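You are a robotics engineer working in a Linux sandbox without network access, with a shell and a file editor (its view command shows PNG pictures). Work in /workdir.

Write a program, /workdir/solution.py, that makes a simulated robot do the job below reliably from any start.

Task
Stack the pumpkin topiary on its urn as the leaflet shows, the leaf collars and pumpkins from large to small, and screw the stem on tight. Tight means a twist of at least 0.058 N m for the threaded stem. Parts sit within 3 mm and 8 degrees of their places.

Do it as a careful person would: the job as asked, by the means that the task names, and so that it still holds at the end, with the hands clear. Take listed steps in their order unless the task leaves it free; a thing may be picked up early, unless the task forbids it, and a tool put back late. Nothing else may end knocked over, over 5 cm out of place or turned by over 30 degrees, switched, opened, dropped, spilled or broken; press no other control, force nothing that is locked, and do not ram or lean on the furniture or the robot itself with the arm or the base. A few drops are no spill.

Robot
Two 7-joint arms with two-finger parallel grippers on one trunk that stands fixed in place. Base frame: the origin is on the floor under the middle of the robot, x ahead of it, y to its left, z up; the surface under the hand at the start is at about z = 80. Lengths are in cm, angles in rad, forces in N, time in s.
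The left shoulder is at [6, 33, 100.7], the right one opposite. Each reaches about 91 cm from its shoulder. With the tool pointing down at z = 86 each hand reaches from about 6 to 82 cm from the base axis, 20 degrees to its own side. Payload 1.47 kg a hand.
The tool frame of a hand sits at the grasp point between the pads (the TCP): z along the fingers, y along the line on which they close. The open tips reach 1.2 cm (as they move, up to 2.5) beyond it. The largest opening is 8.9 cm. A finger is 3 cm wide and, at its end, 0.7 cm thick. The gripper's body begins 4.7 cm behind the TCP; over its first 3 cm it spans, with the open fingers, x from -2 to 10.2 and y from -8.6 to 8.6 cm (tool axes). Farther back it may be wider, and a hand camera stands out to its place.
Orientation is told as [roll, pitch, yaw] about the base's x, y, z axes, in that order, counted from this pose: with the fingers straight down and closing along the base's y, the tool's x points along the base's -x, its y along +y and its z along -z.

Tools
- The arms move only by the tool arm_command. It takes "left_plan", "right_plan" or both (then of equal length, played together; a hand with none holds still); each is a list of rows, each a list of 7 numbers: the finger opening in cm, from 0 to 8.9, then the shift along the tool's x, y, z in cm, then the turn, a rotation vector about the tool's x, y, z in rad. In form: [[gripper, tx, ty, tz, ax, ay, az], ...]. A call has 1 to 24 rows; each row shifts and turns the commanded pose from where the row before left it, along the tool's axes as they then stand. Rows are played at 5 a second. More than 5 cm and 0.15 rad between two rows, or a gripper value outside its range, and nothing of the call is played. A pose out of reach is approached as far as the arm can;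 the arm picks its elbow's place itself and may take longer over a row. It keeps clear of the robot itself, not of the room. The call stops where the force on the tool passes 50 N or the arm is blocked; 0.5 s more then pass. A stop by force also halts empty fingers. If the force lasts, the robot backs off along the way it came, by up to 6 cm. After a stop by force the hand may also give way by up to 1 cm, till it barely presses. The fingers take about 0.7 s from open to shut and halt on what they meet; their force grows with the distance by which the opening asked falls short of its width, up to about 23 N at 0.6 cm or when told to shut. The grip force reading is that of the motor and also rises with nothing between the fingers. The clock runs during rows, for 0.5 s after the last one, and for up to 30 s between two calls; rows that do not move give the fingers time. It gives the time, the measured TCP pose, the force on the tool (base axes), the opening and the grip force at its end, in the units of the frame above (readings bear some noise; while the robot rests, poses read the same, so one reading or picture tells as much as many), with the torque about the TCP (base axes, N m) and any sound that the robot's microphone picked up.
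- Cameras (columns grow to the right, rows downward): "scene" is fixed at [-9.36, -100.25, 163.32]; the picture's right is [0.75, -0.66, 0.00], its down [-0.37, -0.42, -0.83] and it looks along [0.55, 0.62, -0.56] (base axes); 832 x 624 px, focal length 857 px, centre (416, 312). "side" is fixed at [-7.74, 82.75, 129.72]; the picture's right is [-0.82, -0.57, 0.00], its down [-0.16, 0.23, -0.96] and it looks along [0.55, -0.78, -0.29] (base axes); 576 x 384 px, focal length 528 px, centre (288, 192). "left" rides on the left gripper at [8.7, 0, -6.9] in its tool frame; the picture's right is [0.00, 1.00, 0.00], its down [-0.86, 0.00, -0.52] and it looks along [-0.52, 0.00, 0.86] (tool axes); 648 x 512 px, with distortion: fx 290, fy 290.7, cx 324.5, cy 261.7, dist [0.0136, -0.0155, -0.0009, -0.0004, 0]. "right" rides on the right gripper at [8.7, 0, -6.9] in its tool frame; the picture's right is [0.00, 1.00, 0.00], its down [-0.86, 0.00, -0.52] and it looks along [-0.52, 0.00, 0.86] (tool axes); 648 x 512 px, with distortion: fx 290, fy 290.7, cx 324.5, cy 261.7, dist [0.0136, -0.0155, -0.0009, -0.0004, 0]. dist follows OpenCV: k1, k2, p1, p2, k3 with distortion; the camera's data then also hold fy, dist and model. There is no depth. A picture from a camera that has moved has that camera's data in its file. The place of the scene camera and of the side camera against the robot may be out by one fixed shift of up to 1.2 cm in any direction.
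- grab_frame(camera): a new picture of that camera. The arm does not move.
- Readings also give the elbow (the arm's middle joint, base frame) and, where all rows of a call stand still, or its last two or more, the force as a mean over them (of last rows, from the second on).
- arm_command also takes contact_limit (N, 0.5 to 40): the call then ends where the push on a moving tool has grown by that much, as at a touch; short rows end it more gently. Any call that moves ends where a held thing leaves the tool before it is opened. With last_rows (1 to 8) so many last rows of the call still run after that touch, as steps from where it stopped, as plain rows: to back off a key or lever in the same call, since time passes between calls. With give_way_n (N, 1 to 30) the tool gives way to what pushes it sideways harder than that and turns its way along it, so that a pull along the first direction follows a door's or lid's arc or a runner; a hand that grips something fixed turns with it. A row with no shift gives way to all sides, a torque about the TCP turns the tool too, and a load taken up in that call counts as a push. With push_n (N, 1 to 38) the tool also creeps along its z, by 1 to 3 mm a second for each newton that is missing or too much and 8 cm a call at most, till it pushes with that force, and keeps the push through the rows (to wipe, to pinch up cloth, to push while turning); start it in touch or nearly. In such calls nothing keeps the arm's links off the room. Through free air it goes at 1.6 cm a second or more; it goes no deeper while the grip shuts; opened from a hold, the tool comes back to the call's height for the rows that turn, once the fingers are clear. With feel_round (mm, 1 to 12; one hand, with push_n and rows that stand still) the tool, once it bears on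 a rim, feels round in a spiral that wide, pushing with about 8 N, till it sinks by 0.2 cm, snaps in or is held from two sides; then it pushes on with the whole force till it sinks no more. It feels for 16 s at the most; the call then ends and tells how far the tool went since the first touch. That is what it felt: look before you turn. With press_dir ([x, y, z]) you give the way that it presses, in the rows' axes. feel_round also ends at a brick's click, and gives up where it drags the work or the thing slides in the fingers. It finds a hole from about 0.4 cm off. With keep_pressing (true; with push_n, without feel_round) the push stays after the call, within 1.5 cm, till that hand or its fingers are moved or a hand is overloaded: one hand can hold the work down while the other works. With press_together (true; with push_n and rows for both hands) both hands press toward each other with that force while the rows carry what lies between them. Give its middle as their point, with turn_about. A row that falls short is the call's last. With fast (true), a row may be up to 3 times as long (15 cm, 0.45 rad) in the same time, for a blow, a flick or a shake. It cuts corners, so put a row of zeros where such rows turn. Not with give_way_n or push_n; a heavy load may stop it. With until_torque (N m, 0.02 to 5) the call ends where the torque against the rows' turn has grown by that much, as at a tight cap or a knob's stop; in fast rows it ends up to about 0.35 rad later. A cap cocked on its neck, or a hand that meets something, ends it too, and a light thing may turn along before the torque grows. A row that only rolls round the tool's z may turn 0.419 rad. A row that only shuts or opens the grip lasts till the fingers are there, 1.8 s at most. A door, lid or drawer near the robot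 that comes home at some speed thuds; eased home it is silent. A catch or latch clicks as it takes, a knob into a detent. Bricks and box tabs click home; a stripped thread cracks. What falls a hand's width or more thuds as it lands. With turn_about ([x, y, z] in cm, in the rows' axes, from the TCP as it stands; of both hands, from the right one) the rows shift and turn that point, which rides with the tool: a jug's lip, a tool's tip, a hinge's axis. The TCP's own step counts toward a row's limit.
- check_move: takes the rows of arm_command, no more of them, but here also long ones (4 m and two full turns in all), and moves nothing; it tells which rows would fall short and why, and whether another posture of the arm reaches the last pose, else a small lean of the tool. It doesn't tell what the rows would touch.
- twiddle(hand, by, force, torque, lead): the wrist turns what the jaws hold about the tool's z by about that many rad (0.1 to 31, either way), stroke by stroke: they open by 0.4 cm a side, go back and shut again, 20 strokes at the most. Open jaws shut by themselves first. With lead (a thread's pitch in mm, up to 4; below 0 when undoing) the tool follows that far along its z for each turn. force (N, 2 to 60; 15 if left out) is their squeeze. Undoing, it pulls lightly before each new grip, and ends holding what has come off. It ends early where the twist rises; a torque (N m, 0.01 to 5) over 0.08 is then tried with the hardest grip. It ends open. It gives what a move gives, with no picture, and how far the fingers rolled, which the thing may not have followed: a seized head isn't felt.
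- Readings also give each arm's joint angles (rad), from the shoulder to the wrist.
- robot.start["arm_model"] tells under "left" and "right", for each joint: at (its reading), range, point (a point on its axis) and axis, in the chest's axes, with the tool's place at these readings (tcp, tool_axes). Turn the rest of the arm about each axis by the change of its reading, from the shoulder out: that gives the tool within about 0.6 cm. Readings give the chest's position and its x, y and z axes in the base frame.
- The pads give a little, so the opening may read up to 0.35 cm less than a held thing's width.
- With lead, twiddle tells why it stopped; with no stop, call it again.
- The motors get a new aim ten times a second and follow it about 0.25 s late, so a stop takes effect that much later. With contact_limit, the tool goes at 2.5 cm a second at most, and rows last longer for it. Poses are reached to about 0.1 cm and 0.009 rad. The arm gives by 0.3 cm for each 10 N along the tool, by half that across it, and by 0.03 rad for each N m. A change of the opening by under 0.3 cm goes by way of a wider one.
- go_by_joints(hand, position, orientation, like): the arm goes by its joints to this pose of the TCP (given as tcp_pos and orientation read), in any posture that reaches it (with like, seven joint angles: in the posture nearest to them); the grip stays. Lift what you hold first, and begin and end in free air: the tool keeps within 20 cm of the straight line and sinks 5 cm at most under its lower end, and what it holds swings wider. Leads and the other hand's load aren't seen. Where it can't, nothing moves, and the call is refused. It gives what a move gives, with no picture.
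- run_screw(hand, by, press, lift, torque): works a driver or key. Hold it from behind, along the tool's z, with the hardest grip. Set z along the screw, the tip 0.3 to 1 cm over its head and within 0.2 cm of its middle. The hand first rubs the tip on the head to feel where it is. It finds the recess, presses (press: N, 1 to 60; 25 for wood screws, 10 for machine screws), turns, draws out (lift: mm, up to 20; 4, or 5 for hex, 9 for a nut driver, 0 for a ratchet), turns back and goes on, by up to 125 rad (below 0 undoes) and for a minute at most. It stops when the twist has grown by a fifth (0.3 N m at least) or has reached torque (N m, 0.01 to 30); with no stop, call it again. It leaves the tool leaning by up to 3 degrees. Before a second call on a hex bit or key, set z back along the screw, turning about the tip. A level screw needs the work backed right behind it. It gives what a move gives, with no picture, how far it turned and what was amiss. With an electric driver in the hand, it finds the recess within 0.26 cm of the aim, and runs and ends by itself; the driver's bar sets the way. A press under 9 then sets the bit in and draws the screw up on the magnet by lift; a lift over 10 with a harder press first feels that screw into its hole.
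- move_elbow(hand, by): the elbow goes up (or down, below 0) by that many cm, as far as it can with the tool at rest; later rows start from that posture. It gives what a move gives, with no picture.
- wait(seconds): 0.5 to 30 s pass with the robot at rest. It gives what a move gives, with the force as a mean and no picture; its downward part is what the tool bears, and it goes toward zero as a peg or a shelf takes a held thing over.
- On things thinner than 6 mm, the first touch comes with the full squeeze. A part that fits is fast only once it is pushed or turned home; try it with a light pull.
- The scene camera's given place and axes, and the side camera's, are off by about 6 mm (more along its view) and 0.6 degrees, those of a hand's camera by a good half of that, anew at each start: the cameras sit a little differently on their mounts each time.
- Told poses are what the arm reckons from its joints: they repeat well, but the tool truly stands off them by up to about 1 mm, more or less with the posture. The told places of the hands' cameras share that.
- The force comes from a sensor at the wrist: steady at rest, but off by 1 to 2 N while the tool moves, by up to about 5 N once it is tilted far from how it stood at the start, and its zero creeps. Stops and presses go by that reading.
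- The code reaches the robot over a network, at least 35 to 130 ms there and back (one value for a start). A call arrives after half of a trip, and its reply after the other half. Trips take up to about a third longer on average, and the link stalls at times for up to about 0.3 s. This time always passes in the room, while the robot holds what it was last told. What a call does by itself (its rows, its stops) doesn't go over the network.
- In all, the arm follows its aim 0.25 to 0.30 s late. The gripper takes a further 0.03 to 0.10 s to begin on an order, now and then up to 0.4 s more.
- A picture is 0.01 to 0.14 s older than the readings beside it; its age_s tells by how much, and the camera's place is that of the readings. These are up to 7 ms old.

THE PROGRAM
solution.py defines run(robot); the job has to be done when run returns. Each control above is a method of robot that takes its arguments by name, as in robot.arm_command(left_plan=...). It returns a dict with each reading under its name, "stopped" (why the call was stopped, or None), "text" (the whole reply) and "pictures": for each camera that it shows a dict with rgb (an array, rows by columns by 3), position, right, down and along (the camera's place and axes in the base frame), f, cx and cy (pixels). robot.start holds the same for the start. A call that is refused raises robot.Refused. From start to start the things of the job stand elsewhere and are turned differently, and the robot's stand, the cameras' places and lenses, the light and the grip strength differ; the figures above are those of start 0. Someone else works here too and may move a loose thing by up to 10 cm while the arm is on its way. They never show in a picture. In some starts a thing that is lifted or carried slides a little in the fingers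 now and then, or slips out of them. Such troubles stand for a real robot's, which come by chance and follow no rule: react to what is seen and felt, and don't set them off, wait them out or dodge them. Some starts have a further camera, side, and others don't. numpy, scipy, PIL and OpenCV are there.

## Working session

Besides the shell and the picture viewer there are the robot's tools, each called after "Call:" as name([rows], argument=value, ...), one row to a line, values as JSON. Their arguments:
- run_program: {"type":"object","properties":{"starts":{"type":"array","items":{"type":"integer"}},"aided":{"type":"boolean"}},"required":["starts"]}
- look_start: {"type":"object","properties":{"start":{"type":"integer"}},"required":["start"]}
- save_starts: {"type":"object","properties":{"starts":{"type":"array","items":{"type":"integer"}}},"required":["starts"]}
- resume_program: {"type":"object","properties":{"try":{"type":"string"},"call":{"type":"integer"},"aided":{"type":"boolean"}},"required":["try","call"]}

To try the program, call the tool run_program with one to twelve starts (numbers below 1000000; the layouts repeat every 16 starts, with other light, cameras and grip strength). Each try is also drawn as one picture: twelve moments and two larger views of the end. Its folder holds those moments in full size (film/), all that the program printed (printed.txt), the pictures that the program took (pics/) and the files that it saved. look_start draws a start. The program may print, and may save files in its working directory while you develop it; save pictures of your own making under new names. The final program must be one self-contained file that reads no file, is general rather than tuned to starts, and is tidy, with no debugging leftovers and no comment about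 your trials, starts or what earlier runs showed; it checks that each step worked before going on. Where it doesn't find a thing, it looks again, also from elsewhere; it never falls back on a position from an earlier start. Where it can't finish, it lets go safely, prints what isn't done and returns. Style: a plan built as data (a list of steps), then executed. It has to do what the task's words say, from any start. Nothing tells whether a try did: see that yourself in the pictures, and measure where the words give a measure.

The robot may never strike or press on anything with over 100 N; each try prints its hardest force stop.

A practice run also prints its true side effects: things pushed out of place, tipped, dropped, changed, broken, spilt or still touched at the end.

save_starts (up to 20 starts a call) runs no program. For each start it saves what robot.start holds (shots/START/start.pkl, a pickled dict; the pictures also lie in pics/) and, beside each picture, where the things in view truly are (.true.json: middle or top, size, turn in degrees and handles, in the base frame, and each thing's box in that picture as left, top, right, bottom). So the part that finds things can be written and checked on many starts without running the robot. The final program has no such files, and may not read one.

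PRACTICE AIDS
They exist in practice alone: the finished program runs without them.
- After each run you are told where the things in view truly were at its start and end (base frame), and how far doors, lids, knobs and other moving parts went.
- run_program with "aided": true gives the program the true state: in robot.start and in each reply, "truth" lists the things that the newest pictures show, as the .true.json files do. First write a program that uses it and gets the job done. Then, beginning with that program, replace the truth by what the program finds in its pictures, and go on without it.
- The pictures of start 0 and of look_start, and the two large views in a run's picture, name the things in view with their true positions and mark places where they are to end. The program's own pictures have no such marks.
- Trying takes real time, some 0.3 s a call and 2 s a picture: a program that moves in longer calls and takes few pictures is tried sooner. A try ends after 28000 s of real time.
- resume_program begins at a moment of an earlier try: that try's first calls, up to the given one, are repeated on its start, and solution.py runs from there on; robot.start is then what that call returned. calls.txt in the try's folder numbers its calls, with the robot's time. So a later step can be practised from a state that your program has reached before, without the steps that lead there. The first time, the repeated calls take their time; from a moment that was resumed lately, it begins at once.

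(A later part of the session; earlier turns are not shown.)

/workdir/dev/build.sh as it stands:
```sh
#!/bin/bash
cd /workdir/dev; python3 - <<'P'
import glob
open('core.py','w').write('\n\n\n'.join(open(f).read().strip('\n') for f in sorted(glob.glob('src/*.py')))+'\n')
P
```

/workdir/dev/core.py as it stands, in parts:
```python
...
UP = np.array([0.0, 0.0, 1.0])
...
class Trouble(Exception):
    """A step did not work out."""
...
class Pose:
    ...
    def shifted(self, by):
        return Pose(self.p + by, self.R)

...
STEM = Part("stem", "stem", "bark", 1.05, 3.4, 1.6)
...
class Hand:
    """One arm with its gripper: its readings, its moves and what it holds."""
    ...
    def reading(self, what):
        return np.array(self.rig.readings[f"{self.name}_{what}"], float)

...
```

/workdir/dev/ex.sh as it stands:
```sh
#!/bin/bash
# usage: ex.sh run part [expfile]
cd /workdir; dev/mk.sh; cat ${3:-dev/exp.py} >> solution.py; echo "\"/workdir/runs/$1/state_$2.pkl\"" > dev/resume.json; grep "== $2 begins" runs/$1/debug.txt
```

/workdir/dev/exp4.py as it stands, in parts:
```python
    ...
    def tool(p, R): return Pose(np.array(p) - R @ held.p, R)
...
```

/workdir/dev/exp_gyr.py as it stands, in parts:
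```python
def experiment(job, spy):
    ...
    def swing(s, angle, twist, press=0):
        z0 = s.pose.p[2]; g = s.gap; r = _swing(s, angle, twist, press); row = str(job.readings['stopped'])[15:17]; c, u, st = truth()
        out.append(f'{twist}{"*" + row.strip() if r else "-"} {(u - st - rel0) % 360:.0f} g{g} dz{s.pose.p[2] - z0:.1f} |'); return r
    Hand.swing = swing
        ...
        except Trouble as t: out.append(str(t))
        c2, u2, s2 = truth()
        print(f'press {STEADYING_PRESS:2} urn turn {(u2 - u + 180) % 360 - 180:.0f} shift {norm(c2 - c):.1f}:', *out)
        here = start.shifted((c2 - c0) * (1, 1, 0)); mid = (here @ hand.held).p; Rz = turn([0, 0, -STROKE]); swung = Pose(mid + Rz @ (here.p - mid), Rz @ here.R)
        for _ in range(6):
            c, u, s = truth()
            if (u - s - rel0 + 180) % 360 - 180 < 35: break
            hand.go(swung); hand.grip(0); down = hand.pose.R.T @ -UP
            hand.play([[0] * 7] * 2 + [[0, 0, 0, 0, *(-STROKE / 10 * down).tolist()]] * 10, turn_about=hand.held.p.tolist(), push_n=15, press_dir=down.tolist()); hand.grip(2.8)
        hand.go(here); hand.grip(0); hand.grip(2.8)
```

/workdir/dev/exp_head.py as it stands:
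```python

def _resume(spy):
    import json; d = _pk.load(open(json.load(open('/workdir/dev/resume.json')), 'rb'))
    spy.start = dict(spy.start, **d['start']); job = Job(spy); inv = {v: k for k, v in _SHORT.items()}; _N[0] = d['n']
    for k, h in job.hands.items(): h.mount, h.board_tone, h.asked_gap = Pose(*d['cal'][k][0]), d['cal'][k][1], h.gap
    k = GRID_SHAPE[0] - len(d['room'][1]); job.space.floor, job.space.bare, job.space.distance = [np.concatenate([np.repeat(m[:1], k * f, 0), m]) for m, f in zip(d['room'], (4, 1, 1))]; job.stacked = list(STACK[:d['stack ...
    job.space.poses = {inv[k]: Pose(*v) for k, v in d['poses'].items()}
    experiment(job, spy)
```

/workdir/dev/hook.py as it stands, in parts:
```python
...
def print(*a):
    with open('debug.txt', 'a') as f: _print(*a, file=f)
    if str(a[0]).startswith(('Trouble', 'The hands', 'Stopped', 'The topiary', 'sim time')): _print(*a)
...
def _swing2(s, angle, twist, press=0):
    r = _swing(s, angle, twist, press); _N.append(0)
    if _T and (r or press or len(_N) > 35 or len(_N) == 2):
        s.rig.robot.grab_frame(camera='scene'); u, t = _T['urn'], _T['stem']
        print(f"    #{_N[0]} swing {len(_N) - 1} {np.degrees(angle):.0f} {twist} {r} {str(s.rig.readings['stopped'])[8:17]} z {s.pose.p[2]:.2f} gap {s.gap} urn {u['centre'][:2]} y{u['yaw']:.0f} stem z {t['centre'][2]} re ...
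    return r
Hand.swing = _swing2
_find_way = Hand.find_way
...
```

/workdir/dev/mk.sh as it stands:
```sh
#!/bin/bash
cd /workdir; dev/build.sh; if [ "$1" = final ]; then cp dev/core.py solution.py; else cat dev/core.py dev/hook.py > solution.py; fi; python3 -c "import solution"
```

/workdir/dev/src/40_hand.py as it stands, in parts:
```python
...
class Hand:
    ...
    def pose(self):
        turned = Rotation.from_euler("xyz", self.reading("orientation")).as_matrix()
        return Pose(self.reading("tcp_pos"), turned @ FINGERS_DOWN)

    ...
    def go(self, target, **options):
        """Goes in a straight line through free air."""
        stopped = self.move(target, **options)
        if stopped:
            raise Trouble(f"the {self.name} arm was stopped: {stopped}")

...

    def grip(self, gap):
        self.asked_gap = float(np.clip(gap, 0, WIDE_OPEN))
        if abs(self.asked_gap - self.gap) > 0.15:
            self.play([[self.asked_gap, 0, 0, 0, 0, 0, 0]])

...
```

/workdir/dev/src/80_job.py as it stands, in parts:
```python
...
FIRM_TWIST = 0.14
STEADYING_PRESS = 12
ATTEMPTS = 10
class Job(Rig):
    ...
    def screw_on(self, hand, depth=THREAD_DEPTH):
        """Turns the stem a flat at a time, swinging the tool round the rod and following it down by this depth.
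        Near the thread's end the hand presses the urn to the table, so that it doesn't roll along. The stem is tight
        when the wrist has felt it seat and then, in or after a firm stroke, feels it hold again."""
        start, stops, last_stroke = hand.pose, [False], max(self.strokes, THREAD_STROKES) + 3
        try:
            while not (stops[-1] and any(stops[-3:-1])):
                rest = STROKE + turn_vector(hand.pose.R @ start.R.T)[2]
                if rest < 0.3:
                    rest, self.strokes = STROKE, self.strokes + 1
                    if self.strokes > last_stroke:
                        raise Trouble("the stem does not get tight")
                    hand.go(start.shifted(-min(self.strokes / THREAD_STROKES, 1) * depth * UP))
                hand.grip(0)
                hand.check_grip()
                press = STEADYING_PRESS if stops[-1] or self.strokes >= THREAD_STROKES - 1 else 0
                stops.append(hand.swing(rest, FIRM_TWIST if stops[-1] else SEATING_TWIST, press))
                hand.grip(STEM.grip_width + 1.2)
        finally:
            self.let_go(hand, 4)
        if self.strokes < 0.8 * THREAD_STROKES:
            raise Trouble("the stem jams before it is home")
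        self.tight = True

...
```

```bash
cd /workdir && cat runs/052*/debug.txt | cut -c1-200
```

```text
grip                 ang   0 axis [-0.06 -0.03 -0.03] gap 1.57 F [1.3 0.5 0.5] T [-0.03 -0.08 -0.07] urn y179 t0 rel 104
swing 0.10           ang  60 axis [-0.   -0.02 -0.07] gap 1.57 F [-0.6 -0.3 11.4] T [ 0.14 -0.02  0.03] urn y179 t0 rel 163
    #318 swing 1 60 0.1 False  z 105.54 gap 1.57 urn [70.2, -13.6] y179 stem z 103.9 rel 163
grip                 ang  60 axis [ 0.   -0.02 -0.08] gap 2.89 F [-0.3  0.4  0.4] T [-0.04 -0.02 -0.04] urn y179 t0 rel 163
go                   ang   0 axis [-0.13 -0.03 -1.09] gap 2.89 F [ 0.3 -0.8  1.7] T [-0.08 -0.11 -0.07] urn y179 t0 rel 163
grip                 ang   0 axis [ 0.02 -0.13 -0.73] gap 1.92 F [ 1.7 -1.6  5.2] T [-0.05 -0.13 -0.11] urn y179 t0 rel 163
swing 0.10           ang  60 axis [-0.74 -0.41 -0.7 ] gap 1.65 F [-3.9 -1.2 12.8] T [ 0.03 -0.16 -0.01] urn y177 t2 rel 172
    #327 swing 2 60 0.1 False  z 105.02 gap 1.65 urn [70.4, -13.4] y177 stem z 104.0 rel 172
grip                 ang  60 axis [-0.14 -0.14 -0.67] gap 2.83 F [-0.3  0.5  0.4] T [-0.07 -0.02 -0.05] urn y177 t0 rel 172
go                   ang  -0 axis [ 0.01 -0.07 -1.08] gap 2.81 F [-0.6  0.6  0. ] T [-0.07 -0.07 -0.05] urn y177 t0 rel 171
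grip                 ang  -0 axis [ 0.02 -0.2  -0.78] gap 1.92 F [-2.7 -1.5  4. ] T [-0.03 -0.02  0.  ] urn y177 t0 rel 171
swing 0.10 in row 13 ang  53 axis [-0.74 -0.55 -0.68] gap 1.65 F [-2.4  0.9  1. ] T [-0.01  0.09  0.  ] urn y170 t2 rel 173
    #336 swing 3 60 0.1 True in row 13 z 105.03 gap 1.65 urn [70.4, -13.0] y170 stem z 104.0 rel 173
grip                 ang  53 axis [ 0.26 -0.56 -0.57] gap 2.89 F [-2.3  1.7  0.5] T [-0.04  0.   -0.02] urn y170 t0 rel 173
go                   ang   0 axis [ 0.04 -0.71 -0.18] gap 2.83 F [-0.5  0.3 -0.1] T [-0.04 -0.07 -0.05] urn y170 t0 rel 173
grip                 ang   0 axis [ 0.01 -0.64 -0.13] gap 1.59 F [-2.7  0.3  0.2] T [-0.04 -0.03 -0.02] urn y170 t0 rel 173
swing 0.14           ang  60 axis [-0.57 -0.33 -0.41] gap 1.59 F [ 2.8 -0.9 10.2] T [ 0.09 -0.11 -0.02] urn y139 t0 rel 177
    #345 swing 4 60 0.14 False  z 105.19 gap 1.59 urn [71.0, -13.6] y139 stem z 103.9 rel 177
grip                 ang  61 axis [-0.62 -0.26 -0.42] gap 2.75 F [-0.2  0.7  0.6] T [-0.09  0.   -0.06] urn y139 t0 rel 177
go                   ang  -0 axis [-0.44 -1.34 -1.24] gap 2.81 F [ 1.1 -1.6  3.2] T [-0.07 -0.13 -0.09] urn y140 t4 rel 177
grip                 ang  -1 axis [ 0.07 -1.36 -1.25] gap 1.84 F [ 0.7 -1.8  4.5] T [ 0.   -0.13 -0.08] urn y139 t5 rel 176
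swing 0.10 in row 12 ang  41 axis [-2.07 -1.87 -1.82] gap 0.0 F [-1.4 -0.8  2.5] T [-0.16 -0.03 -0.09] urn y135 t6 rel 180
grip                 ang  41 axis [-3.37 -0.77 -1.77] gap 3.21 F [-2.3 -0.7  1.7] T [-0.08 -0.04 -0.06] urn y136 t6 rel 181
go                   ang  41 axis [-2.28 -1.    1.95] gap 3.21 F [-0.4  0.4 -0.1] T [-0.05 -0.05 -0.05] urn y135 t0 rel 181
the right arm was stopped: stopped in row 12 (right hand): the held thing left the tool; the commanded pose is now the measured one
sim time 875.8 calls 357 pics 0 cpu 1
```

```bash
cd /workdir; python3 - <<'E'
def sub(f,a,b):
    p='dev/'+f; s=open(p).read(); assert s.count(a)==1,(f,a,s.count(a)); open(p,'w').write(s.replace(a,b))
sub('src/80_job.py','''                hand.grip(STEM.grip_width + 1.2)
        finally:''','''                hand.grip(STEM.grip_width + 1.2)
                if press and not stops[-1]:
                    hand.end_press(press)
        finally:''')
sub('src/40_hand.py','''    def grip(self, gap):''','''    def end_press(self, force):
        """A press leaves the arm's aim below the tool. This raises the aim, so that the next move doesn't dip."""
        self.go(self.pose.shifted(0.1 * force * UP))

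    def grip(self, gap):''')
sub('exp_gyr.py',"press_dir=down.tolist()); hand.grip(2.8)","press_dir=down.tolist()); hand.grip(2.8); hand.end_press(15)")
sub('exp_gyr.py',"dz{s.pose.p[2] - z0:.1f}","z{z0 - start.p[2]:.1f}/{s.pose.p[2] - start.p[2]:.1f}")
E
(cat dev/exp_head.py dev/exp_gyr.py; echo "LOGF='/workdir/runs/049_start211/log.pkl'; TRIALS=18; PRESSES=(12,8,5)") > /tmp/e.py; dev/ex.sh 047_start211 stem /tmp/e.py
```

```text
== stem begins after call 313
```

Call:
resume_program(try="049_start211", call=478, aided=true)

```text
start 211: the program ran to its end; ended at 1652 s after 648 calls; force stops 0; side effects: none; picture: runs/053_start211/film.png
truly, at the start (base frame, cm): topiary urn middle [70.2, -13.7, 91.5], turned 180.0 degrees; leaf collar middle [75.2, -42.2, 81.7], turned 111.0 degrees; large topiary pumpkin middle [56.0, -15.0, 82.2], turned -37.0 degrees; leaf collar middle [68.7, -24.1, 80.8], turned -81.0 degrees; middle-sized topiary pumpkin middle [48.6, 4.1, 81.9], turned 161.0 degrees; leaf collar middle [58.4, -51.1, 81.7], turned -168.0 degrees; small topiary pumpkin middle [57.0, -25.2, 81.6], turned -130.0 degrees; threaded stem middle [65.1, -36.1, 82.6], turned -19.0 degrees; topiary pumpkin board middle [66.5, 6.6, 80.4], turned -95.0 degrees
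truly, at the end (base frame, cm): topiary urn middle [72.5, -11.8, 91.5], turned -140.0 degrees; leaf collar middle [72.5, -11.7, 86.8], turned 178.0 degrees; large topiary pumpkin middle [72.5, -11.8, 89.8], turned -12.0 degrees; leaf collar middle [72.5, -11.7, 92.8], turned -11.0 degrees; middle-sized topiary pumpkin middle [72.4, -11.7, 95.5], turned 170.0 degrees; leaf collar middle [72.4, -11.7, 98.2], turned -81.0 degrees; small topiary pumpkin middle [72.4, -11.8, 100.6], turned -92.0 degrees; threaded stem middle [72.5, -11.8, 103.9], turned 100.0 degrees; topiary leaflet middle [92.5, -17.0, 93.3], turned -90.0 degrees; topiary pumpkin board middle [66.5, 6.6, 80.4], turned -95.0 degrees; lantern door middle [106.1, -3.2, 92.6], turned to 0.0 degrees (shut 0.0, open 120.0); topiary collar board middle [69.0, -40.5, 80.4], turned -90.0 degrees; lantern middle [113.6, -2.7, 97.8], turned 0.0 degrees; middle bench drawer middle [50.7, -19.0, 66.9], slid to 0.0 (shut 0.0, open 36.0)
truly, parts that move: lantern door turns from 0 (shut) to 120 (open) degrees: 0 at the start, 0 to 0 on the way, 0 at the end; middle bench drawer slides from 0 (shut) to 360 (open) mm: 0 at the start, 0 to 0 on the way, 0 at the end
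sim time 1651.8 calls 961 pics 0 cpu 5
```

```bash
cd /workdir && grep -v "^ " runs/053*/debug.txt | sort -s -k1,2 | cut -c1-260
```

```text
press  5 urn turn -4 shift 0.3: 0.1- 35 g1.57 z0.1/0.1 | 0.1*13 78 g1.57 z-0.2/-0.2 | 0.14*13 80 g1.59 z-0.1/-0.2 |
press  5 urn turn -2 shift 0.2: 0.1- 70 g1.57 z0.1/0.0 | 0.1*5 71 g1.57 z0.1/0.1 | 0.14- 78 g1.57 z0.1/0.0 | 0.1*6 78 g1.59 z0.0/0.0 |
press  5 urn turn -3 shift 0.2: 0.1*13 71 g1.57 z-0.0/-0.1 | 0.14*6 75 g1.57 z-0.1/-0.1 |
press  5 urn turn -1 shift 0.0: 0.1- 71 g1.57 z0.0/0.0 | 0.1*5 74 g1.57 z0.1/0.1 | 0.14*5 77 g1.57 z0.1/0.1 |
press  5 urn turn -3 shift 0.2: 0.1- 70 g1.57 z0.1/0.0 | 0.1*5 72 g1.59 z-0.1/-0.1 | 0.14*6 76 g1.57 z-0.1/-0.0 |
press  5 urn turn -2 shift 0.2: 0.1- 70 g1.57 z-0.0/-0.1 | 0.1*4 70 g1.57 z-0.1/-0.1 | 0.14*5 76 g1.57 z-0.0/-0.0 |
press  8 urn turn -15 shift 0.4: 0.1- 46 g1.57 z0.1/0.0 | 0.1*12 75 g1.57 z0.2/0.0 | 0.14*7 77 g1.59 z0.1/-0.0 |
press  8 urn turn -1 shift 0.1: 0.1- 31 g1.57 z0.1/0.0 | 0.1*12 76 g1.57 z0.1/-0.0 | 0.14- 78 g1.59 z0.1/-0.0 | 0.1*9 79 g1.59 z0.1/-0.0 |
press  8 urn turn -3 shift 0.1: 0.1*13 72 g1.57 z0.0/-0.0 | 0.14*5 76 g1.57 z0.0/-0.0 |
press  8 urn turn -3 shift 0.3: 0.1- 72 g1.57 z-0.0/-0.1 | 0.1*5 74 g1.59 z-0.1/-0.1 | 0.14*5 75 g1.59 z-0.1/-0.1 |
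press  8 urn turn 1 shift 0.1: 0.1*13 70 g1.57 z0.1/0.0 | 0.14*5 74 g1.57 z0.1/0.1 |
press  8 urn turn 0 shift 0.0: 0.1- 69 g1.57 z0.1/-0.0 | 0.1*5 71 g1.57 z-0.1/-0.1 | 0.14*5 76 g1.57 z-0.1/-0.1 |
press 12 urn turn -2 shift 0.1: 0.1- 59 g1.57 z0.0/-0.0 | 0.1*13 78 g1.57 z0.0/-0.2 | 0.14- 79 g1.59 z-0.1/-0.2 | 0.1*13 81 g1.59 z-0.1/-0.2 |
press 12 urn turn -2 shift 0.2: 0.1*5 75 g1.59 z0.1/0.0 | 0.14- 78 g1.59 z0.0/-0.2 | 0.1*5 77 g1.57 z0.0/0.0 |
press 12 urn turn 0 shift 0.0: 0.1- 70 g1.57 z0.1/0.0 | 0.1*5 72 g1.57 z-0.1/-0.1 | 0.14*6 76 g1.57 z-0.1/-0.2 |
press 12 urn turn 0 shift 0.0: 0.1- 69 g1.57 z-0.0/-0.1 | 0.1*5 73 g1.57 z-0.0/-0.1 | 0.14- 76 g1.57 z-0.1/-0.3 | 0.1*7 77 g1.57 z0.0/-0.1 |
press 12 urn turn 0 shift 0.0: 0.1- 70 g1.57 z0.0/-0.1 | 0.1*5 74 g1.57 z-0.1/-0.0 | 0.14- 76 g1.57 z-0.0/-0.2 | 0.1*5 77 g1.57 z0.0/-0.0 |
press 12 urn turn -4 shift 0.2: 0.1- 71 g1.57 z0.1/-0.1 | 0.1*5 74 g1.57 z0.0/0.0 | 0.14*5 76 g1.57 z0.0/-0.0 |
sim time 1651.8 calls 961 pics 0 cpu 5
```

```bash
cd /workdir && sed -i 's/^STEADYING_PRESS = 12/STEADYING_PRESS = 8/' dev/src/80_job.py; cat > /tmp/e.py <<'E'
_sw3 = Hand.swing; _cnt = [0]
def _swing3(s, *a):
    _cnt[0] += 1
    if _cnt[0] == 3: raise Trouble('forced')
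    return _sw3(s, *a)
Hand.swing = _swing3
E
dev/ex.sh 029_start56 stem /tmp/e.py
```

```text
== stem begins after call 348
```

Call:
resume_program(try="029_start56", call=348, aided=true)

```text
start 56: the program ran to its end; ended at 992 s after 211 calls; force stops 0; side effects: none; picture: runs/054_start56/film.png
truly, at the start (base frame, cm): topiary urn middle [63.9, -10.7, 91.5], turned -96.0 degrees; leaf collar middle [76.9, -36.4, 81.2], turned -123.0 degrees; large topiary pumpkin middle [51.0, -6.9, 82.2], turned 40.0 degrees; leaf collar middle [50.9, 4.0, 80.8], turned -6.0 degrees; middle-sized topiary pumpkin middle [72.7, 5.4, 82.8], turned -58.0 degrees; leaf collar middle [59.5, -30.9, 81.7], turned 106.0 degrees; small topiary pumpkin middle [65.5, 9.8, 82.5], turned -138.0 degrees; threaded stem middle [61.9, -44.4, 81.7], turned 179.0 degrees; fabric maple leaf middle [55.9, -70.8, 80.0], its own corners [[60.2, -70.9, 80.0], [53.3, -67.2, 80.0], [50.9, -71.0, 80.0], [58.5, -75.0, 80.0]], 100% lying open; fabric maple leaf middle [56.5, -51.3, 80.0], its own corners [[60.6, -49.9, 80.0], [52.8, -48.9, 80.0], [51.9, -53.3, 80.0], [60.4, -54.4, 80.0]], 100% lying open; fabric maple leaf middle [63.2, -60.1, 80.0], its own corners [[63.4, -64.5, 80.0], [66.6, -57.2, 80.0], [62.6, -55.1, 80.0], [59.2, -63.0, 80.0]], 100% lying open; topiary pumpkin board middle [65.2, 15.2, 80.4], turned -96.0 degrees; mini pumpkin middle [56.7, 38.0, 83.6], turned 118.0 degrees
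truly, at the end (base frame, cm): topiary urn middle [63.9, -10.6, 91.5], turned -98.0 degrees; leaf collar middle [64.0, -10.5, 86.8], turned 10.0 degrees; large topiary pumpkin middle [63.9, -10.5, 89.8], turned 9.0 degrees; leaf collar middle [64.0, -10.5, 92.8], turned -23.0 degrees; middle-sized topiary pumpkin middle [64.0, -10.5, 95.5], turned -76.0 degrees; leaf collar middle [64.0, -10.6, 98.2], turned 98.0 degrees; small topiary pumpkin middle [64.0, -10.6, 100.6], turned -138.0 degrees; threaded stem middle [63.9, -10.6, 103.9], turned -152.0 degrees; mini pumpkin middle [56.7, 38.0, 83.6], turned 118.0 degrees; wooden crate middle [60.0, 46.0, 85.5], turned 0.0 degrees; tall foam gourd middle [62.0, 46.7, 87.5], turned -76.0 degrees; fabric maple leaf middle [56.5, -51.3, 80.0], its own corners [[60.6, -49.9, 80.0], [52.8, -48.9, 80.0], [51.9, -53.3, 80.0], [60.4, -54.4, 80.0]], 100% lying open
truly, parts that move: lantern door turns from 0 (shut) to 120 (open) degrees: 0 at the start, 0 to 0 on the way, 0 at the end; middle bench drawer slides from 0 (shut) to 360 (open) mm: 0 at the start, 0 to 0 on the way, 0 at the end; right bench drawer slides from 0 (shut) to 360 (open) mm: 0 at the start, 0 to 0 on the way, 0 at the end
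Trouble with the stem: forced
sim time 992.4 calls 559 pics 12 cpu 8
```

```bash
cd /workdir && grep -v "HELD\|carry" runs/054*/debug.txt | cut -c1-200
```

```text
== stem begins after call 348
  #356 measured stem [ 61.91 -44.4   81.76] tilt 0 fit 0.83 | err [ 0.01 -0.    0.06] tilt 0
  threading_grasp right lean 0.0 cost 1.8+1.7 to [ 63.87 -10.72 110.3 ] 1.5s
    #359 shows take stem True 0.65/0.47 true off 0.1
    #369 shows approach_rod urn True 0.49/0.28 true off 0.0
    #372 thread arm_command  stop=stopped in row 7 (right hand): LIMIT was asked; the commande z=106.39 F=[-1.4 -0.5 -0.2] Tz=0.01 gap=1.56 []
    #375 swing 1 60 0.1 False  z 106.38 gap 1.56 urn [63.9, -10.7] y-96 stem z 104.5 rel 100
Trouble with the stem: forced
  #392 measured urn [ 63.9  -10.75  86.  ] tilt 0 fit 0.58 | err [ 0.1  -0.05 -5.5 ] tilt 0
    #392 shows sits stem True 0.53/0.31 true off 0.5
  #400 measured urn [ 63.89 -10.74  86.  ] tilt 0 fit 0.59 | err [ 0.09 -0.04 -5.5 ] tilt 0
    #538 swing 35 60 0.1 False  z 105.83 gap 1.6 urn [64.0, -10.6] y-97 stem z 103.9 rel 345
    #543 swing 36 60 0.1 False  z 105.73 gap 1.56 urn [64.0, -10.6] y-98 stem z 103.9 rel 41
    #549 swing 37 60 0.1 True in row 6  z 105.85 gap 1.56 urn [63.9, -10.6] y-98 stem z 103.9 rel 47
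    #553 swing 38 50 0.14 True in row 6  z 105.84 gap 1.56 urn [63.9, -10.6] y-98 stem z 103.9 rel 55
sim time 992.4 calls 559 pics 12 cpu 8
```

```bash
cd /workdir && dev/mk.sh final && grep -nE '^.{121,}$' solution.py; cp solution.py dev/final_v2.py; sed -n '/def screw_on/,/def sits/p' solution.py
```

```text
    def screw_on(self, hand, depth=THREAD_DEPTH):
        """Turns the stem a flat at a time, swinging the tool round the rod and following it down by this depth.
        Near the thread's end the hand presses the urn to the table, so that it doesn't roll along. The stem is tight
        when the wrist has felt it seat and then, in or after a firm stroke, feels it hold again."""
        start, stops, last_stroke = hand.pose, [False], max(self.strokes, THREAD_STROKES) + 3
        try:
            while not (stops[-1] and any(stops[-3:-1])):
                rest = STROKE + turn_vector(hand.pose.R @ start.R.T)[2]
                if rest < 0.3:
                    rest, self.strokes = STROKE, self.strokes + 1
                    if self.strokes > last_stroke:
                        raise Trouble("the stem does not get tight")
                    hand.go(start.shifted(-min(self.strokes / THREAD_STROKES, 1) * depth * UP))
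                hand.grip(0)
                hand.check_grip()
                press = STEADYING_PRESS if stops[-1] or self.strokes >= THREAD_STROKES - 1 else 0
                stops.append(hand.swing(rest, FIRM_TWIST if stops[-1] else SEATING_TWIST, press))
                hand.grip(STEM.grip_width + 1.2)
                if press and not stops[-1]:
                    hand.end_press(press)
        finally:
            self.let_go(hand, 4)
        if self.strokes < 0.8 * THREAD_STROKES:
            raise Trouble("the stem jams before it is home")
        self.tight = True

    def screw_further(self):
        """Takes hold of the stem where it sits on the rod and turns it on."""
        urn = self.locate(URN)
        route = cheapest(rod_route(hand, STEM, lean) for hand in self.free_hands for lean in THREADING_LEANS["stem"])
        if route is None:
            raise Trouble("no hand gets to the stem")
        hand, (_, over, near, at, *_) = route.hand, route.poses
        hand.grip(opening_for(STEM))
        self.take_over(route)
        hand.go(over, contact_limit=6)
        hand.go(near, contact_limit=6)
        hand.go(at, shift=0.4, contact_limit=4)
        hand.part, hand.held = STEM, at.inverse() @ seat_of(STEM, urn)
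        self.screw_on(hand, depth=0)

    def make_tight(self):
        """Goes on screwing if the stem was not yet felt to be tight."""
        for _ in range(4):
            try:
                if not self.tight:
                    self.recover()
                    self.screw_further()
                return
            except Trouble as trouble:
                print(f"Trouble with the stem: {trouble}")
        raise Trouble("the stem could not be made tight")

    def sits(self, part):
```

Call:
run_program(starts=[216,217,218,219,220,221,222,223])

```text
start 216: the program ran to its end; ended at 924 s after 530 calls; force stops 0; side effects: none; picture: runs/055_start216/film.png
truly, at the start (base frame, cm): topiary urn middle [63.9, -10.7, 91.5], turned -96.0 degrees; leaf collar middle [76.9, -36.4, 81.2], turned -123.0 degrees; large topiary pumpkin middle [51.0, -6.9, 82.2], turned 40.0 degrees; leaf collar middle [50.9, 4.0, 80.8], turned -6.0 degrees; middle-sized topiary pumpkin middle [72.7, 5.4, 82.8], turned -58.0 degrees; leaf collar middle [59.5, -30.9, 81.7], turned 106.0 degrees; small topiary pumpkin middle [65.5, 9.8, 82.5], turned -138.0 degrees; threaded stem middle [61.9, -44.4, 81.7], turned 179.0 degrees; topiary collar board middle [64.0, -30.0, 80.4], turned -91.0 degrees; middle bench drawer middle [45.7, -9.0, 66.9], slid to 0.0 (shut 0.0, open 36.0)
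truly, at the end (base frame, cm): topiary urn middle [63.8, -10.7, 91.5], turned -97.0 degrees; leaf collar middle [63.8, -10.8, 86.8], turned 9.0 degrees; large topiary pumpkin middle [63.8, -10.7, 89.8], turned 9.0 degrees; leaf collar middle [63.8, -10.7, 92.8], turned -6.0 degrees; middle-sized topiary pumpkin middle [63.8, -10.7, 95.5], turned -74.0 degrees; leaf collar middle [63.8, -10.8, 98.2], turned 89.0 degrees; small topiary pumpkin middle [63.8, -10.8, 100.6], turned -140.0 degrees; threaded stem middle [63.8, -10.7, 103.9], turned -145.0 degrees; mini pumpkin middle [56.7, 38.0, 83.6], turned 118.0 degrees; wooden crate middle [60.0, 46.0, 85.5], turned 0.0 degrees; tall foam gourd middle [62.0, 46.7, 87.5], turned -76.0 degrees
truly, parts that move: middle bench drawer slides from 0 (shut) to 360 (open) mm: 0 at the start, 0 to 0 on the way, 0 at the end; lantern door turns from 0 (shut) to 120 (open) degrees: 0 at the start, 0 to 0 on the way, 0 at the end
The topiary is stacked and its stem is tight.

start 217: the program ran to its end; ended at 958 s after 556 calls; force stops 0; side effects: none; picture: runs/055_start217/film.png
truly, at the start (base frame, cm): topiary urn middle [60.3, -21.8, 91.5], turned -88.0 degrees; leaf collar middle [56.1, -58.2, 81.2], turned 132.0 degrees; large topiary pumpkin middle [49.0, 10.1, 82.7], turned -6.0 degrees; leaf collar middle [47.5, -14.0, 80.8], turned 84.0 degrees; middle-sized topiary pumpkin middle [60.5, 3.0, 82.8], turned -101.0 degrees; leaf collar middle [44.8, -33.2, 81.4], turned 60.0 degrees; small topiary pumpkin middle [45.8, -22.9, 81.6], turned -115.0 degrees; threaded stem middle [69.0, -18.3, 81.7], turned -60.0 degrees; mini pumpkin middle [51.7, 23.0, 83.6], turned 118.0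 degrees; topiary pumpkin board middle [59.7, 0.1, 80.4], turned -93.0 degrees; mini pumpkin middle [58.0, 24.5, 83.6], turned -5.0 degrees; wooden crate middle [55.0, 31.0, 85.5], turned 0.0 degrees; tall foam gourd middle [57.0, 31.7, 87.5], turned -76.0 degrees; topiary collar board middle [55.4, -43.8, 80.4], turned -102.0 degrees
truly, at the end (base frame, cm): topiary urn middle [60.4, -21.6, 91.5], turned -88.0 degrees; leaf collar middle [60.4, -21.6, 86.8], turned 172.0 degrees; large topiary pumpkin middle [60.4, -21.5, 89.8], turned -81.0 degrees; leaf collar middle [60.4, -21.5, 92.8], turned 38.0 degrees; middle-sized topiary pumpkin middle [60.4, -21.5, 95.5], turned -102.0 degrees; leaf collar middle [60.4, -21.5, 98.2], turned -42.0 degrees; small topiary pumpkin middle [60.4, -21.5, 100.6], turned -132.0 degrees; threaded stem middle [60.4, -21.6, 103.9], turned -2.0 degrees; tall foam gourd middle [57.0, 31.7, 87.5], turned -76.0 degrees; wooden crate middle [55.0, 31.0, 85.5], turned 0.0 degrees; topiary collar board middle [55.4, -43.8, 80.4], turned -102.0 degrees; mini pumpkin middle [51.7, 23.0, 83.6], turned 118.0 degrees
truly, parts that move: lantern door turns from 0 (shut) to 120 (open) degrees: 0 at the start, 0 to 0 on the way, 0 at the end; middle bench drawer slides from 0 (shut) to 360 (open) mm: 0 at the start, 0 to 0 on the way, 0 at the end; right bench drawer slides from 0 (shut) to 360 (open) mm: 0 at the start, 0 to 0 on the way, 0 at the end; left bench drawer slides from 0 (shut) to 360 (open) mm: 0 at the start, 0 to 0 on the way, 0 at the end
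The topiary is stacked and its stem is tight.

start 218: the program ran to its end; ended at 1118 s after 647 calls; force stops 0; side effects: none; picture: runs/055_start218/film.png
truly, at the start (base frame, cm): topiary urn middle [58.2, -16.8, 91.5], turned 64.0 degrees; leaf collar middle [65.3, -51.4, 81.7], turned 101.0 degrees; large topiary pumpkin middle [54.4, 14.1, 83.1], turned -152.0 degrees; leaf collar middle [44.8, -31.9, 81.4], turned -7.0 degrees; middle-sized topiary pumpkin middle [60.3, -2.4, 82.8], turned -107.0 degrees; leaf collar middle [44.8, -22.3, 80.8], turned 164.0 degrees; small topiary pumpkin middle [45.4, -4.3, 81.6], turned -132.0 degrees; threaded stem middle [47.6, -55.8, 80.9], turned 167.0 degrees; mini pumpkin middle [51.7, 28.0, 83.6], turned 118.0 degrees; mini pumpkin middle [58.0, 29.5, 83.6], turned -5.0 degrees; topiary pumpkin board middle [60.7, 6.5, 80.4], turned -91.0 degrees; tall foam gourd middle [57.0, 36.7, 87.5], turned -76.0 degrees; wooden crate middle [55.0, 36.0, 85.5], turned 0.0 degrees
truly, at the end (base frame, cm): topiary urn middle [58.2, -16.8, 91.5], turned 64.0 degrees; leaf collar middle [58.2, -16.7, 86.8], turned 128.0 degrees; large topiary pumpkin middle [58.1, -16.8, 89.8], turned -111.0 degrees; leaf collar middle [58.1, -16.8, 92.8], turned -120.0 degrees; middle-sized topiary pumpkin middle [58.2, -16.7, 95.5], turned -122.0 degrees; leaf collar middle [58.3, -16.8, 98.2], turned 162.0 degrees; small topiary pumpkin middle [58.2, -16.7, 100.6], turned -164.0 degrees; threaded stem middle [58.2, -16.8, 103.9], turned 19.0 degrees; tall foam gourd middle [57.0, 36.7, 87.5], turned -76.0 degrees; wooden crate middle [55.0, 36.0, 85.5], turned 0.0 degrees; topiary collar board middle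 [57.7, -40.8, 80.4], turned -88.0 degrees; fabric maple leaf middle [51.5, -61.3, 80.0], its own corners [[55.6, -59.9, 80.0], [47.8, -58.9, 80.0], [46.9, -63.3, 80.0], [55.4, -64.4, 80.0]], 100% lying open
truly, parts that move: lantern door turns from 0 (shut) to 120 (open) degrees: 0 at the start, 0 to 0 on the way, 0 at the end; middle bench drawer slides from 0 (shut) to 360 (open) mm: 0 at the start, 0 to 0 on the way, 0 at the end; right bench drawer slides from 0 (shut) to 360 (open) mm: 0 at the start, 0 to 0 on the way, 0 at the end
Trouble with the large pumpkin: the right arm was stopped: stopped (right hand): the held thing left the tool; the commanded pose is now the measured one
The topiary is stacked and its stem is tight.

start 219: the program ran to its end; ended at 949 s after 547 calls; force stops 0; side effects: none; picture: runs/055_start219/film.png
truly, at the start (base frame, cm): topiary urn middle [63.0, -13.1, 91.5], turned -137.0 degrees; leaf collar middle [66.2, -54.1, 81.2], turned 53.0 degrees; large topiary pumpkin middle [49.2, 14.2, 82.4], turned 53.0 degrees; leaf collar middle [71.2, -34.4, 81.7], turned 84.0 degrees; middle-sized topiary pumpkin middle [51.3, -6.9, 81.9], turned -85.0 degrees; leaf collar middle [50.0, -20.1, 80.8], turned 57.0 degrees; small topiary pumpkin middle [62.0, -23.9, 81.6], turned 91.0 degrees; threaded stem middle [61.9, -44.7, 82.6], turned -70.0 degrees; mini pumpkin middle [56.7, 28.0, 83.6], turned 118.0 degrees; topiary pumpkin board middle [61.9, 8.4, 80.4], turned -88.0 degrees; mini pumpkin middle [63.0, 29.5, 83.6], turned -5.0 degrees; wooden crate middle [60.0, 36.0, 85.5], turned 0.0 degrees; tall foam gourd middle [62.0, 36.7, 87.5], turned -76.0 degrees
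truly, at the end (base frame, cm): topiary urn middle [63.0, -13.1, 91.5], turned -138.0 degrees; leaf collar middle [63.0, -13.1, 86.8], turned 67.0 degrees; large topiary pumpkin middle [63.1, -13.1, 89.8], turned 138.0 degrees; leaf collar middle [63.0, -13.1, 92.8], turned 99.0 degrees; middle-sized topiary pumpkin middle [63.0, -13.1, 95.5], turned -72.0 degrees; leaf collar middle [63.0, -13.1, 98.2], turned 70.0 degrees; small topiary pumpkin middle [63.0, -13.1, 100.6], turned 103.0 degrees; threaded stem middle [63.0, -13.1, 103.9], turned -37.0 degrees; tall foam gourd middle [62.0, 36.7, 87.5], turned -76.0 degrees; wooden crate middle [60.0, 36.0, 85.5], turned 0.0 degrees; mini pumpkin middle [56.7, 28.0, 83.6], turned 118.0 degrees
truly, parts that move: lantern door turns from 0 (shut) to 120 (open) degrees: 0 at the start, 0 to 0 on the way, 0 at the end; middle bench drawer slides from 0 (shut) to 360 (open) mm: 0 at the start, 0 to 0 on the way, 0 at the end; left bench drawer slides from 0 (shut) to 360 (open) mm: 0 at the start, 0 to 0 on the way, 0 at the end
The topiary is stacked and its stem is tight.

start 220: the program ran to its end; ended at 1219 s after 694 calls; force stops 0; side effects: none; picture: runs/055_start220/film.png
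truly, at the start (base frame, cm): topiary urn middle [67.5, 1.9, 91.5], turned 79.0 degrees; leaf collar middle [71.2, -40.2, 81.3], turned -81.0 degrees; large topiary pumpkin middle [54.3, 27.8, 83.1], turned -178.0 degrees; leaf collar middle [49.1, -20.6, 81.1], turned -9.0 degrees; middle-sized topiary pumpkin middle [49.8, -2.1, 81.9], turned -38.0 degrees; leaf collar middle [51.6, -39.9, 81.4], turned -55.0 degrees; small topiary pumpkin middle [60.2, 14.3, 82.5], turned -157.0 degrees; threaded stem middle [58.1, -7.1, 81.7], turned 145.0 degrees; mini pumpkin middle [56.7, 43.0, 83.6], turned 118.0 degrees; topiary pumpkin board middle [61.1, 22.6, 80.4], turned -96.0 degrees; mini pumpkin middle [63.0, 44.5, 83.6], turned -5.0 degrees; wooden crate middle [60.0, 51.0, 85.5], turned 0.0 degrees; tall foam gourd middle [62.0, 51.7, 87.5], turned -76.0 degrees; topiary collar board middle [62.6, -26.8, 80.4], turned -89.0 degrees
truly, at the end (base frame, cm): topiary urn middle [67.6, 2.2, 91.5], turned 75.0 degrees; leaf collar middle [67.7, 2.2, 86.8], turned 18.0 degrees; large topiary pumpkin middle [67.6, 2.3, 89.8], turned 133.0 degrees; leaf collar middle [67.5, 2.2, 92.8], turned -82.0 degrees; middle-sized topiary pumpkin middle [67.5, 2.3, 95.5], turned -26.0 degrees; leaf collar middle [67.5, 2.3, 98.2], turned -17.0 degrees; small topiary pumpkin middle [67.5, 2.3, 100.6], turned -160.0 degrees; threaded stem middle [67.6, 2.2, 103.9], turned -97.0 degrees; fabric maple leaf middle [56.5, -46.3, 80.0], its own corners [[60.6, -44.9, 80.0], [52.8, -43.9, 80.0], [51.9, -48.3, 80.0], [60.4, -49.4, 80.0]], 100% lying open
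truly, parts that move: lantern door turns from 0 (shut) to 120 (open) degrees: 0 at the start, 0 to 0 on the way, 0 at the end; middle bench drawer slides from 0 (shut) to 360 (open) mm: 0 at the start, 0 to 0 on the way, 0 at the end; left bench drawer slides from 0 (shut) to 360 (open) mm: 0 at the start, 0 to 0 on the way, 0 at the end; right bench drawer slides from 0 (shut) to 360 (open) mm: 0 at the start, 0 to 0 on the way, 0 at the end
Trouble with the stem: the stem jams before it is home
Trouble with the stem: the stem jams before it is home
Trouble with the stem: the stem jams before it is home
Trouble with the stem: the stem jams before it is home
The topiary is stacked and its stem is tight.

start 221: the program ran to its end; ended at 1102 s after 631 calls; force stops 0; side effects: none; picture: runs/055_start221/film.png
truly, at the start (base frame, cm): topiary urn middle [46.8, -4.8, 91.5], turned 83.0 degrees; leaf collar middle [51.9, -45.0, 81.2], turned -28.0 degrees; large topiary pumpkin middle [44.0, 23.8, 82.6], turned 97.0 degrees; leaf collar middle [66.2, -9.3, 80.8], turned -13.0 degrees; middle-sized topiary pumpkin middle [76.3, 18.7, 81.9], turned 54.0 degrees; leaf collar middle [45.6, -24.5, 81.4], turned 44.0 degrees; small topiary pumpkin middle [55.0, 2.1, 81.6], turned 170.0 degrees; threaded stem middle [63.5, 1.4, 81.7], turned -115.0 degrees; topiary pumpkin board middle [56.0, 17.6, 80.4], turned -87.0 degrees; mini pumpkin middle [51.7, 38.0, 83.6], turned 118.0 degrees; topiary collar board middle [58.8, -30.6, 80.4], turned -87.0 degrees; middle bench drawer middle [40.7, -9.0, 66.9], slid to 0.0 (shut 0.0, open 36.0); mini pumpkin middle [58.0, 39.5, 83.6], turned -5.0 degrees; wooden crate middle [55.0, 46.0,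 85.5], turned 0.0 degrees; tall foam gourd middle [57.0, 46.7, 87.5], turned -76.0 degrees
truly, at the end (base frame, cm): topiary urn middle [46.9, -4.6, 91.5], turned 80.0 degrees; leaf collar middle [47.0, -4.6, 86.8], turned -16.0 degrees; large topiary pumpkin middle [47.0, -4.7, 89.8], turned 21.0 degrees; leaf collar middle [47.0, -4.7, 92.8], turned 14.0 degrees; middle-sized topiary pumpkin middle [47.0, -4.7, 95.5], turned 5.0 degrees; leaf collar middle [47.0, -4.7, 98.2], turned 82.0 degrees; small topiary pumpkin middle [47.0, -4.6, 100.6], turned -161.0 degrees; threaded stem middle [46.9, -4.6, 103.9], turned -145.0 degrees; tall foam gourd middle [57.0, 46.7, 87.5], turned -76.0 degrees; wooden crate middle [55.0, 46.0, 85.5], turned 0.0 degrees; fabric maple leaf middle [51.4, -54.3, 80.0], its own corners [[55.6, -52.9, 80.0], [47.8, -51.8, 80.0], [46.8, -56.2, 80.0], [55.3, -57.4, 80.0]], 100% lying open
truly, parts that move: middle bench drawer slides from 0 (shut) to 360 (open) mm: 0 at the start, 0 to 0 on the way, 0 at the end; lantern door turns from 0 (shut) to 120 (open) degrees: 0 at the start, 0 to 0 on the way, 0 at the end; left bench drawer slides from 0 (shut) to 360 (open) mm: 0 at the start, 0 to 0 on the way, 0 at the end
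Trouble with the large leaf collar: the right arm was stopped: stopped (right hand): the held thing left the tool; the commanded pose is now the measured one
Trouble with the small leaf collar: the small leaf collar is not in the fingers
The topiary is stacked and its stem is tight.

start 222: the program ran to its end; ended at 1016 s after 578 calls; force stops 0; side effects: none; picture: runs/055_start222/film.png
truly, at the start (base frame, cm): topiary urn middle [62.7, -7.8, 91.5], turned -159.0 degrees; leaf collar middle [71.7, -40.4, 81.5], turned -12.0 degrees; large topiary pumpkin middle [49.7, 1.8, 83.1], turned -132.0 degrees; leaf collar middle [49.8, -26.9, 81.7], turned -52.0 degrees; middle-sized topiary pumpkin middle [64.1, 19.2, 82.8], turned -168.0 degrees; leaf collar middle [49.6, -42.6, 81.4], turned -11.0 degrees; small topiary pumpkin middle [64.7, -1.7, 81.6], turned 93.0 degrees; threaded stem middle [47.5, -8.9, 81.7], turned -76.0 degrees; topiary collar board middle [59.3, -29.3, 80.4], turned -89.0 degrees; topiary pumpkin board middle [55.5, 12.0, 80.4], turned -79.0 degrees; middle bench drawer middle [40.7, -9.0, 66.9], slid to 0.0 (shut 0.0, open 36.0); mini pumpkin middle [51.7, 38.0, 83.6], turned 118.0 degrees
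truly, at the end (base frame, cm): topiary urn middle [62.7, -7.7, 91.5], turned -160.0 degrees; leaf collar middle [62.7, -7.6, 86.8], turned 46.0 degrees; large topiary pumpkin middle [62.7, -7.6, 89.8], turned -134.0 degrees; leaf collar middle [62.7, -7.6, 92.8], turned -54.0 degrees; middle-sized topiary pumpkin middle [62.7, -7.6, 95.5], turned -154.0 degrees; leaf collar middle [62.7, -7.7, 98.2], turned -3.0 degrees; small topiary pumpkin middle [62.8, -7.7, 100.6], turned 157.0 degrees; threaded stem middle [62.7, -7.7, 103.9], turned -41.0 degrees; tall foam gourd middle [57.0, 46.7, 87.5], turned -76.0 degrees; wooden crate middle [55.0, 46.0, 85.5], turned 0.0 degrees; fabric maple leaf middle [51.5, -51.3, 80.0], its own corners [[55.6, -49.9, 80.0], [47.8, -48.9, 80.0], [46.9, -53.3, 80.0], [55.4, -54.4, 80.0]], 100% lying open; mini pumpkin middle [51.7, 38.0, 83.6], turned 118.0 degrees
truly, parts that move: middle bench drawer slides from 0 (shut) to 360 (open) mm: 0 at the start, 0 to 0 on the way, 0 at the end; lantern door turns from 0 (shut) to 120 (open) degrees: 0 at the start, 0 to 0 on the way, 0 at the end; right bench drawer slides from 0 (shut) to 360 (open) mm: 0 at the start, 0 to 0 on the way, 0 at the end
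Trouble with the large leaf collar: the right arm was stopped: stopped (right hand): the held thing left the tool; the commanded pose is now the measured one
The topiary is stacked and its stem is tight.

start 223: the program ran to its end; ended at 986 s after 561 calls; force stops 0; side effects: none; picture: runs/055_start223/film.png
truly, at the start (base frame, cm): topiary urn middle [59.4, -0.1, 91.5], turned -80.0 degrees; leaf collar middle [60.0, -35.0, 81.7], turned 95.0 degrees; large topiary pumpkin middle [56.0, 22.9, 83.1], turned 15.0 degrees; leaf collar middle [51.0, -13.8, 81.6], turned -174.0 degrees; middle-sized topiary pumpkin middle [59.4, 9.8, 82.3], turned -173.0 degrees; leaf collar middle [47.2, -38.7, 81.5], turned 14.0 degrees; small topiary pumpkin middle [64.6, -9.7, 81.6], turned -8.0 degrees; threaded stem middle [47.3, -1.4, 81.7], turned -84.0 degrees; topiary collar board middle [57.2, -27.0, 80.4], turned -96.0 degrees; topiary pumpkin board middle [55.7, 20.4, 80.4], turned -74.0 degrees; mini pumpkin middle [51.7, 43.0, 83.6], turned 118.0 degrees
truly, at the end (base frame, cm): topiary urn middle [59.3, -0.1, 91.5], turned -80.0 degrees; leaf collar middle [59.3, 0.0, 86.8], turned 139.0 degrees; large topiary pumpkin middle [59.3, 0.0, 89.8], turned -16.0 degrees; leaf collar middle [59.3, 0.0, 92.8], turned -168.0 degrees; middle-sized topiary pumpkin middle [59.4, 0.0, 95.5], turned 32.0 degrees; leaf collar middle [59.3, 0.0, 98.2], turned 31.0 degrees; small topiary pumpkin middle [59.3, 0.0, 100.6], turned -9.0 degrees; threaded stem middle [59.3, -0.1, 103.9], turned -71.0 degrees; tall foam gourd middle [57.0, 51.7, 87.5], turned -76.0 degrees; wooden crate middle [55.0, 51.0, 85.5], turned 0.0 degrees; fabric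 maple leaf middle [51.5, -46.3, 80.0], its own corners [[55.6, -44.9, 80.0], [47.8, -43.9, 80.0], [46.9, -48.3, 80.0], [55.4, -49.4, 80.0]], 100% lying open
truly, parts that move: lantern door turns from 0 (shut) to 120 (open) degrees: 0 at the start, 0 to 0 on the way, 0 at the end; middle bench drawer slides from 0 (shut) to 360 (open) mm: 0 at the start, 0 to 0 on the way, 0 at the end; left bench drawer slides from 0 (shut) to 360 (open) mm: 0 at the start, 0 to 0 on the way, 0 at the end
The topiary is stacked and its stem is tight.
```

```bash
cd /workdir; python3 - <<'E'
L=[l.split() for l in open('/workdir/runs/055_start220/calls.txt') if l[0].isdigit()]
t=[float(l[1]) for l in L]; k=[l[3] for l in L]
i=360
while i<len(k):
    j=i
    while j<len(k) and k[j]=='arm_command': j+=1
    if j-i>8: print('calls',L[i][0],L[j-1][0],j-i,' '.join('%.1f'%(t[m]-t[m-1]) for m in range(i,j)))
    i=j+1
E
dev/mk.sh; python3 - <<'E'
h=open('/workdir/dev/hook.py').read()
h=h.replace("if _T and (r or press or len(_N) > 35 or len(_N) == 2):","if _T and (r or press or len(_N) > 35 or len(_N) == 2):\n        F, Tq = s.reading('force'), s.reading('wrist_torque')")
h=h.replace("""% 360:.0f}")
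    return r
Hand.swing""","""% 360:.0f} strokes {s.rig.strokes} F {F} T {Tq}")
    return r
Hand.swing""")
open('/workdir/dev/hook.py','w').write(h)
E
dev/mk.sh
```

```text
calls 386 394 9 2.0 1.4 2.1 7.2 1.3 1.8 1.3 1.0 1.7
calls 429 484 56 1.2 1.4 2.0 0.8 3.1 1.0 2.3 1.2 3.7 1.0 2.3 1.0 3.4 1.0 2.4 1.0 4.2 1.0 1.9 1.0 4.0 1.4 0.8 2.3 1.0 4.0 1.0 2.1 1.0 4.0 1.0 2.3 1.0 3.6 1.0 2.3 1.0 3.6 0.9 2.4 1.2 3.3 0.9 1.8 1.0 4.1 1.4 0.8 2.3 1.0 3.7 1.0 1.3 1.0 1.0 1.9
calls 507 528 22 4.3 1.8 3.0 1.2 3.2 1.4 2.1 1.0 2.3 1.0 1.2 3.9 1.9 0.7 2.3 1.0 3.3 1.0 1.0 1.1 1.0 1.8
calls 544 573 30 4.3 1.8 3.0 1.2 4.0 1.4 2.3 1.0 4.4 1.8 2.3 1.0 4.8 1.8 2.4 1.0 2.7 1.6 1.3 2.0 1.9 0.7 2.5 1.0 1.9 1.0 1.0 1.0 1.0 1.8
calls 588 606 19 4.4 1.9 2.9 1.0 3.7 1.0 2.0 1.0 4.0 1.8 0.8 2.3 1.0 3.3 1.0 1.3 1.2 1.0 1.8
calls 623 692 70 4.3 1.7 3.0 1.2 3.2 1.0 2.2 1.2 3.2 0.9 2.4 0.9 3.6 1.2 2.2 1.0 3.2 1.0 2.1 1.0 3.6 1.0 2.3 1.0 3.6 1.0 2.1 1.0 2.8 1.0 2.3 1.0 3.6 1.0 2.3 1.8 2.8 1.0 2.2 1.1 3.4 1.0 1.2 2.1 1.5 0.7 2.2 1.0 3.2 1.0 2.2 1.0 3.2 0.9 2.2 1.0 4.8 1.0 2.4 0.9 3.3 1.4 0.8 2.2 1.0 2.9 1.0 0.9 1.2 1.0
```

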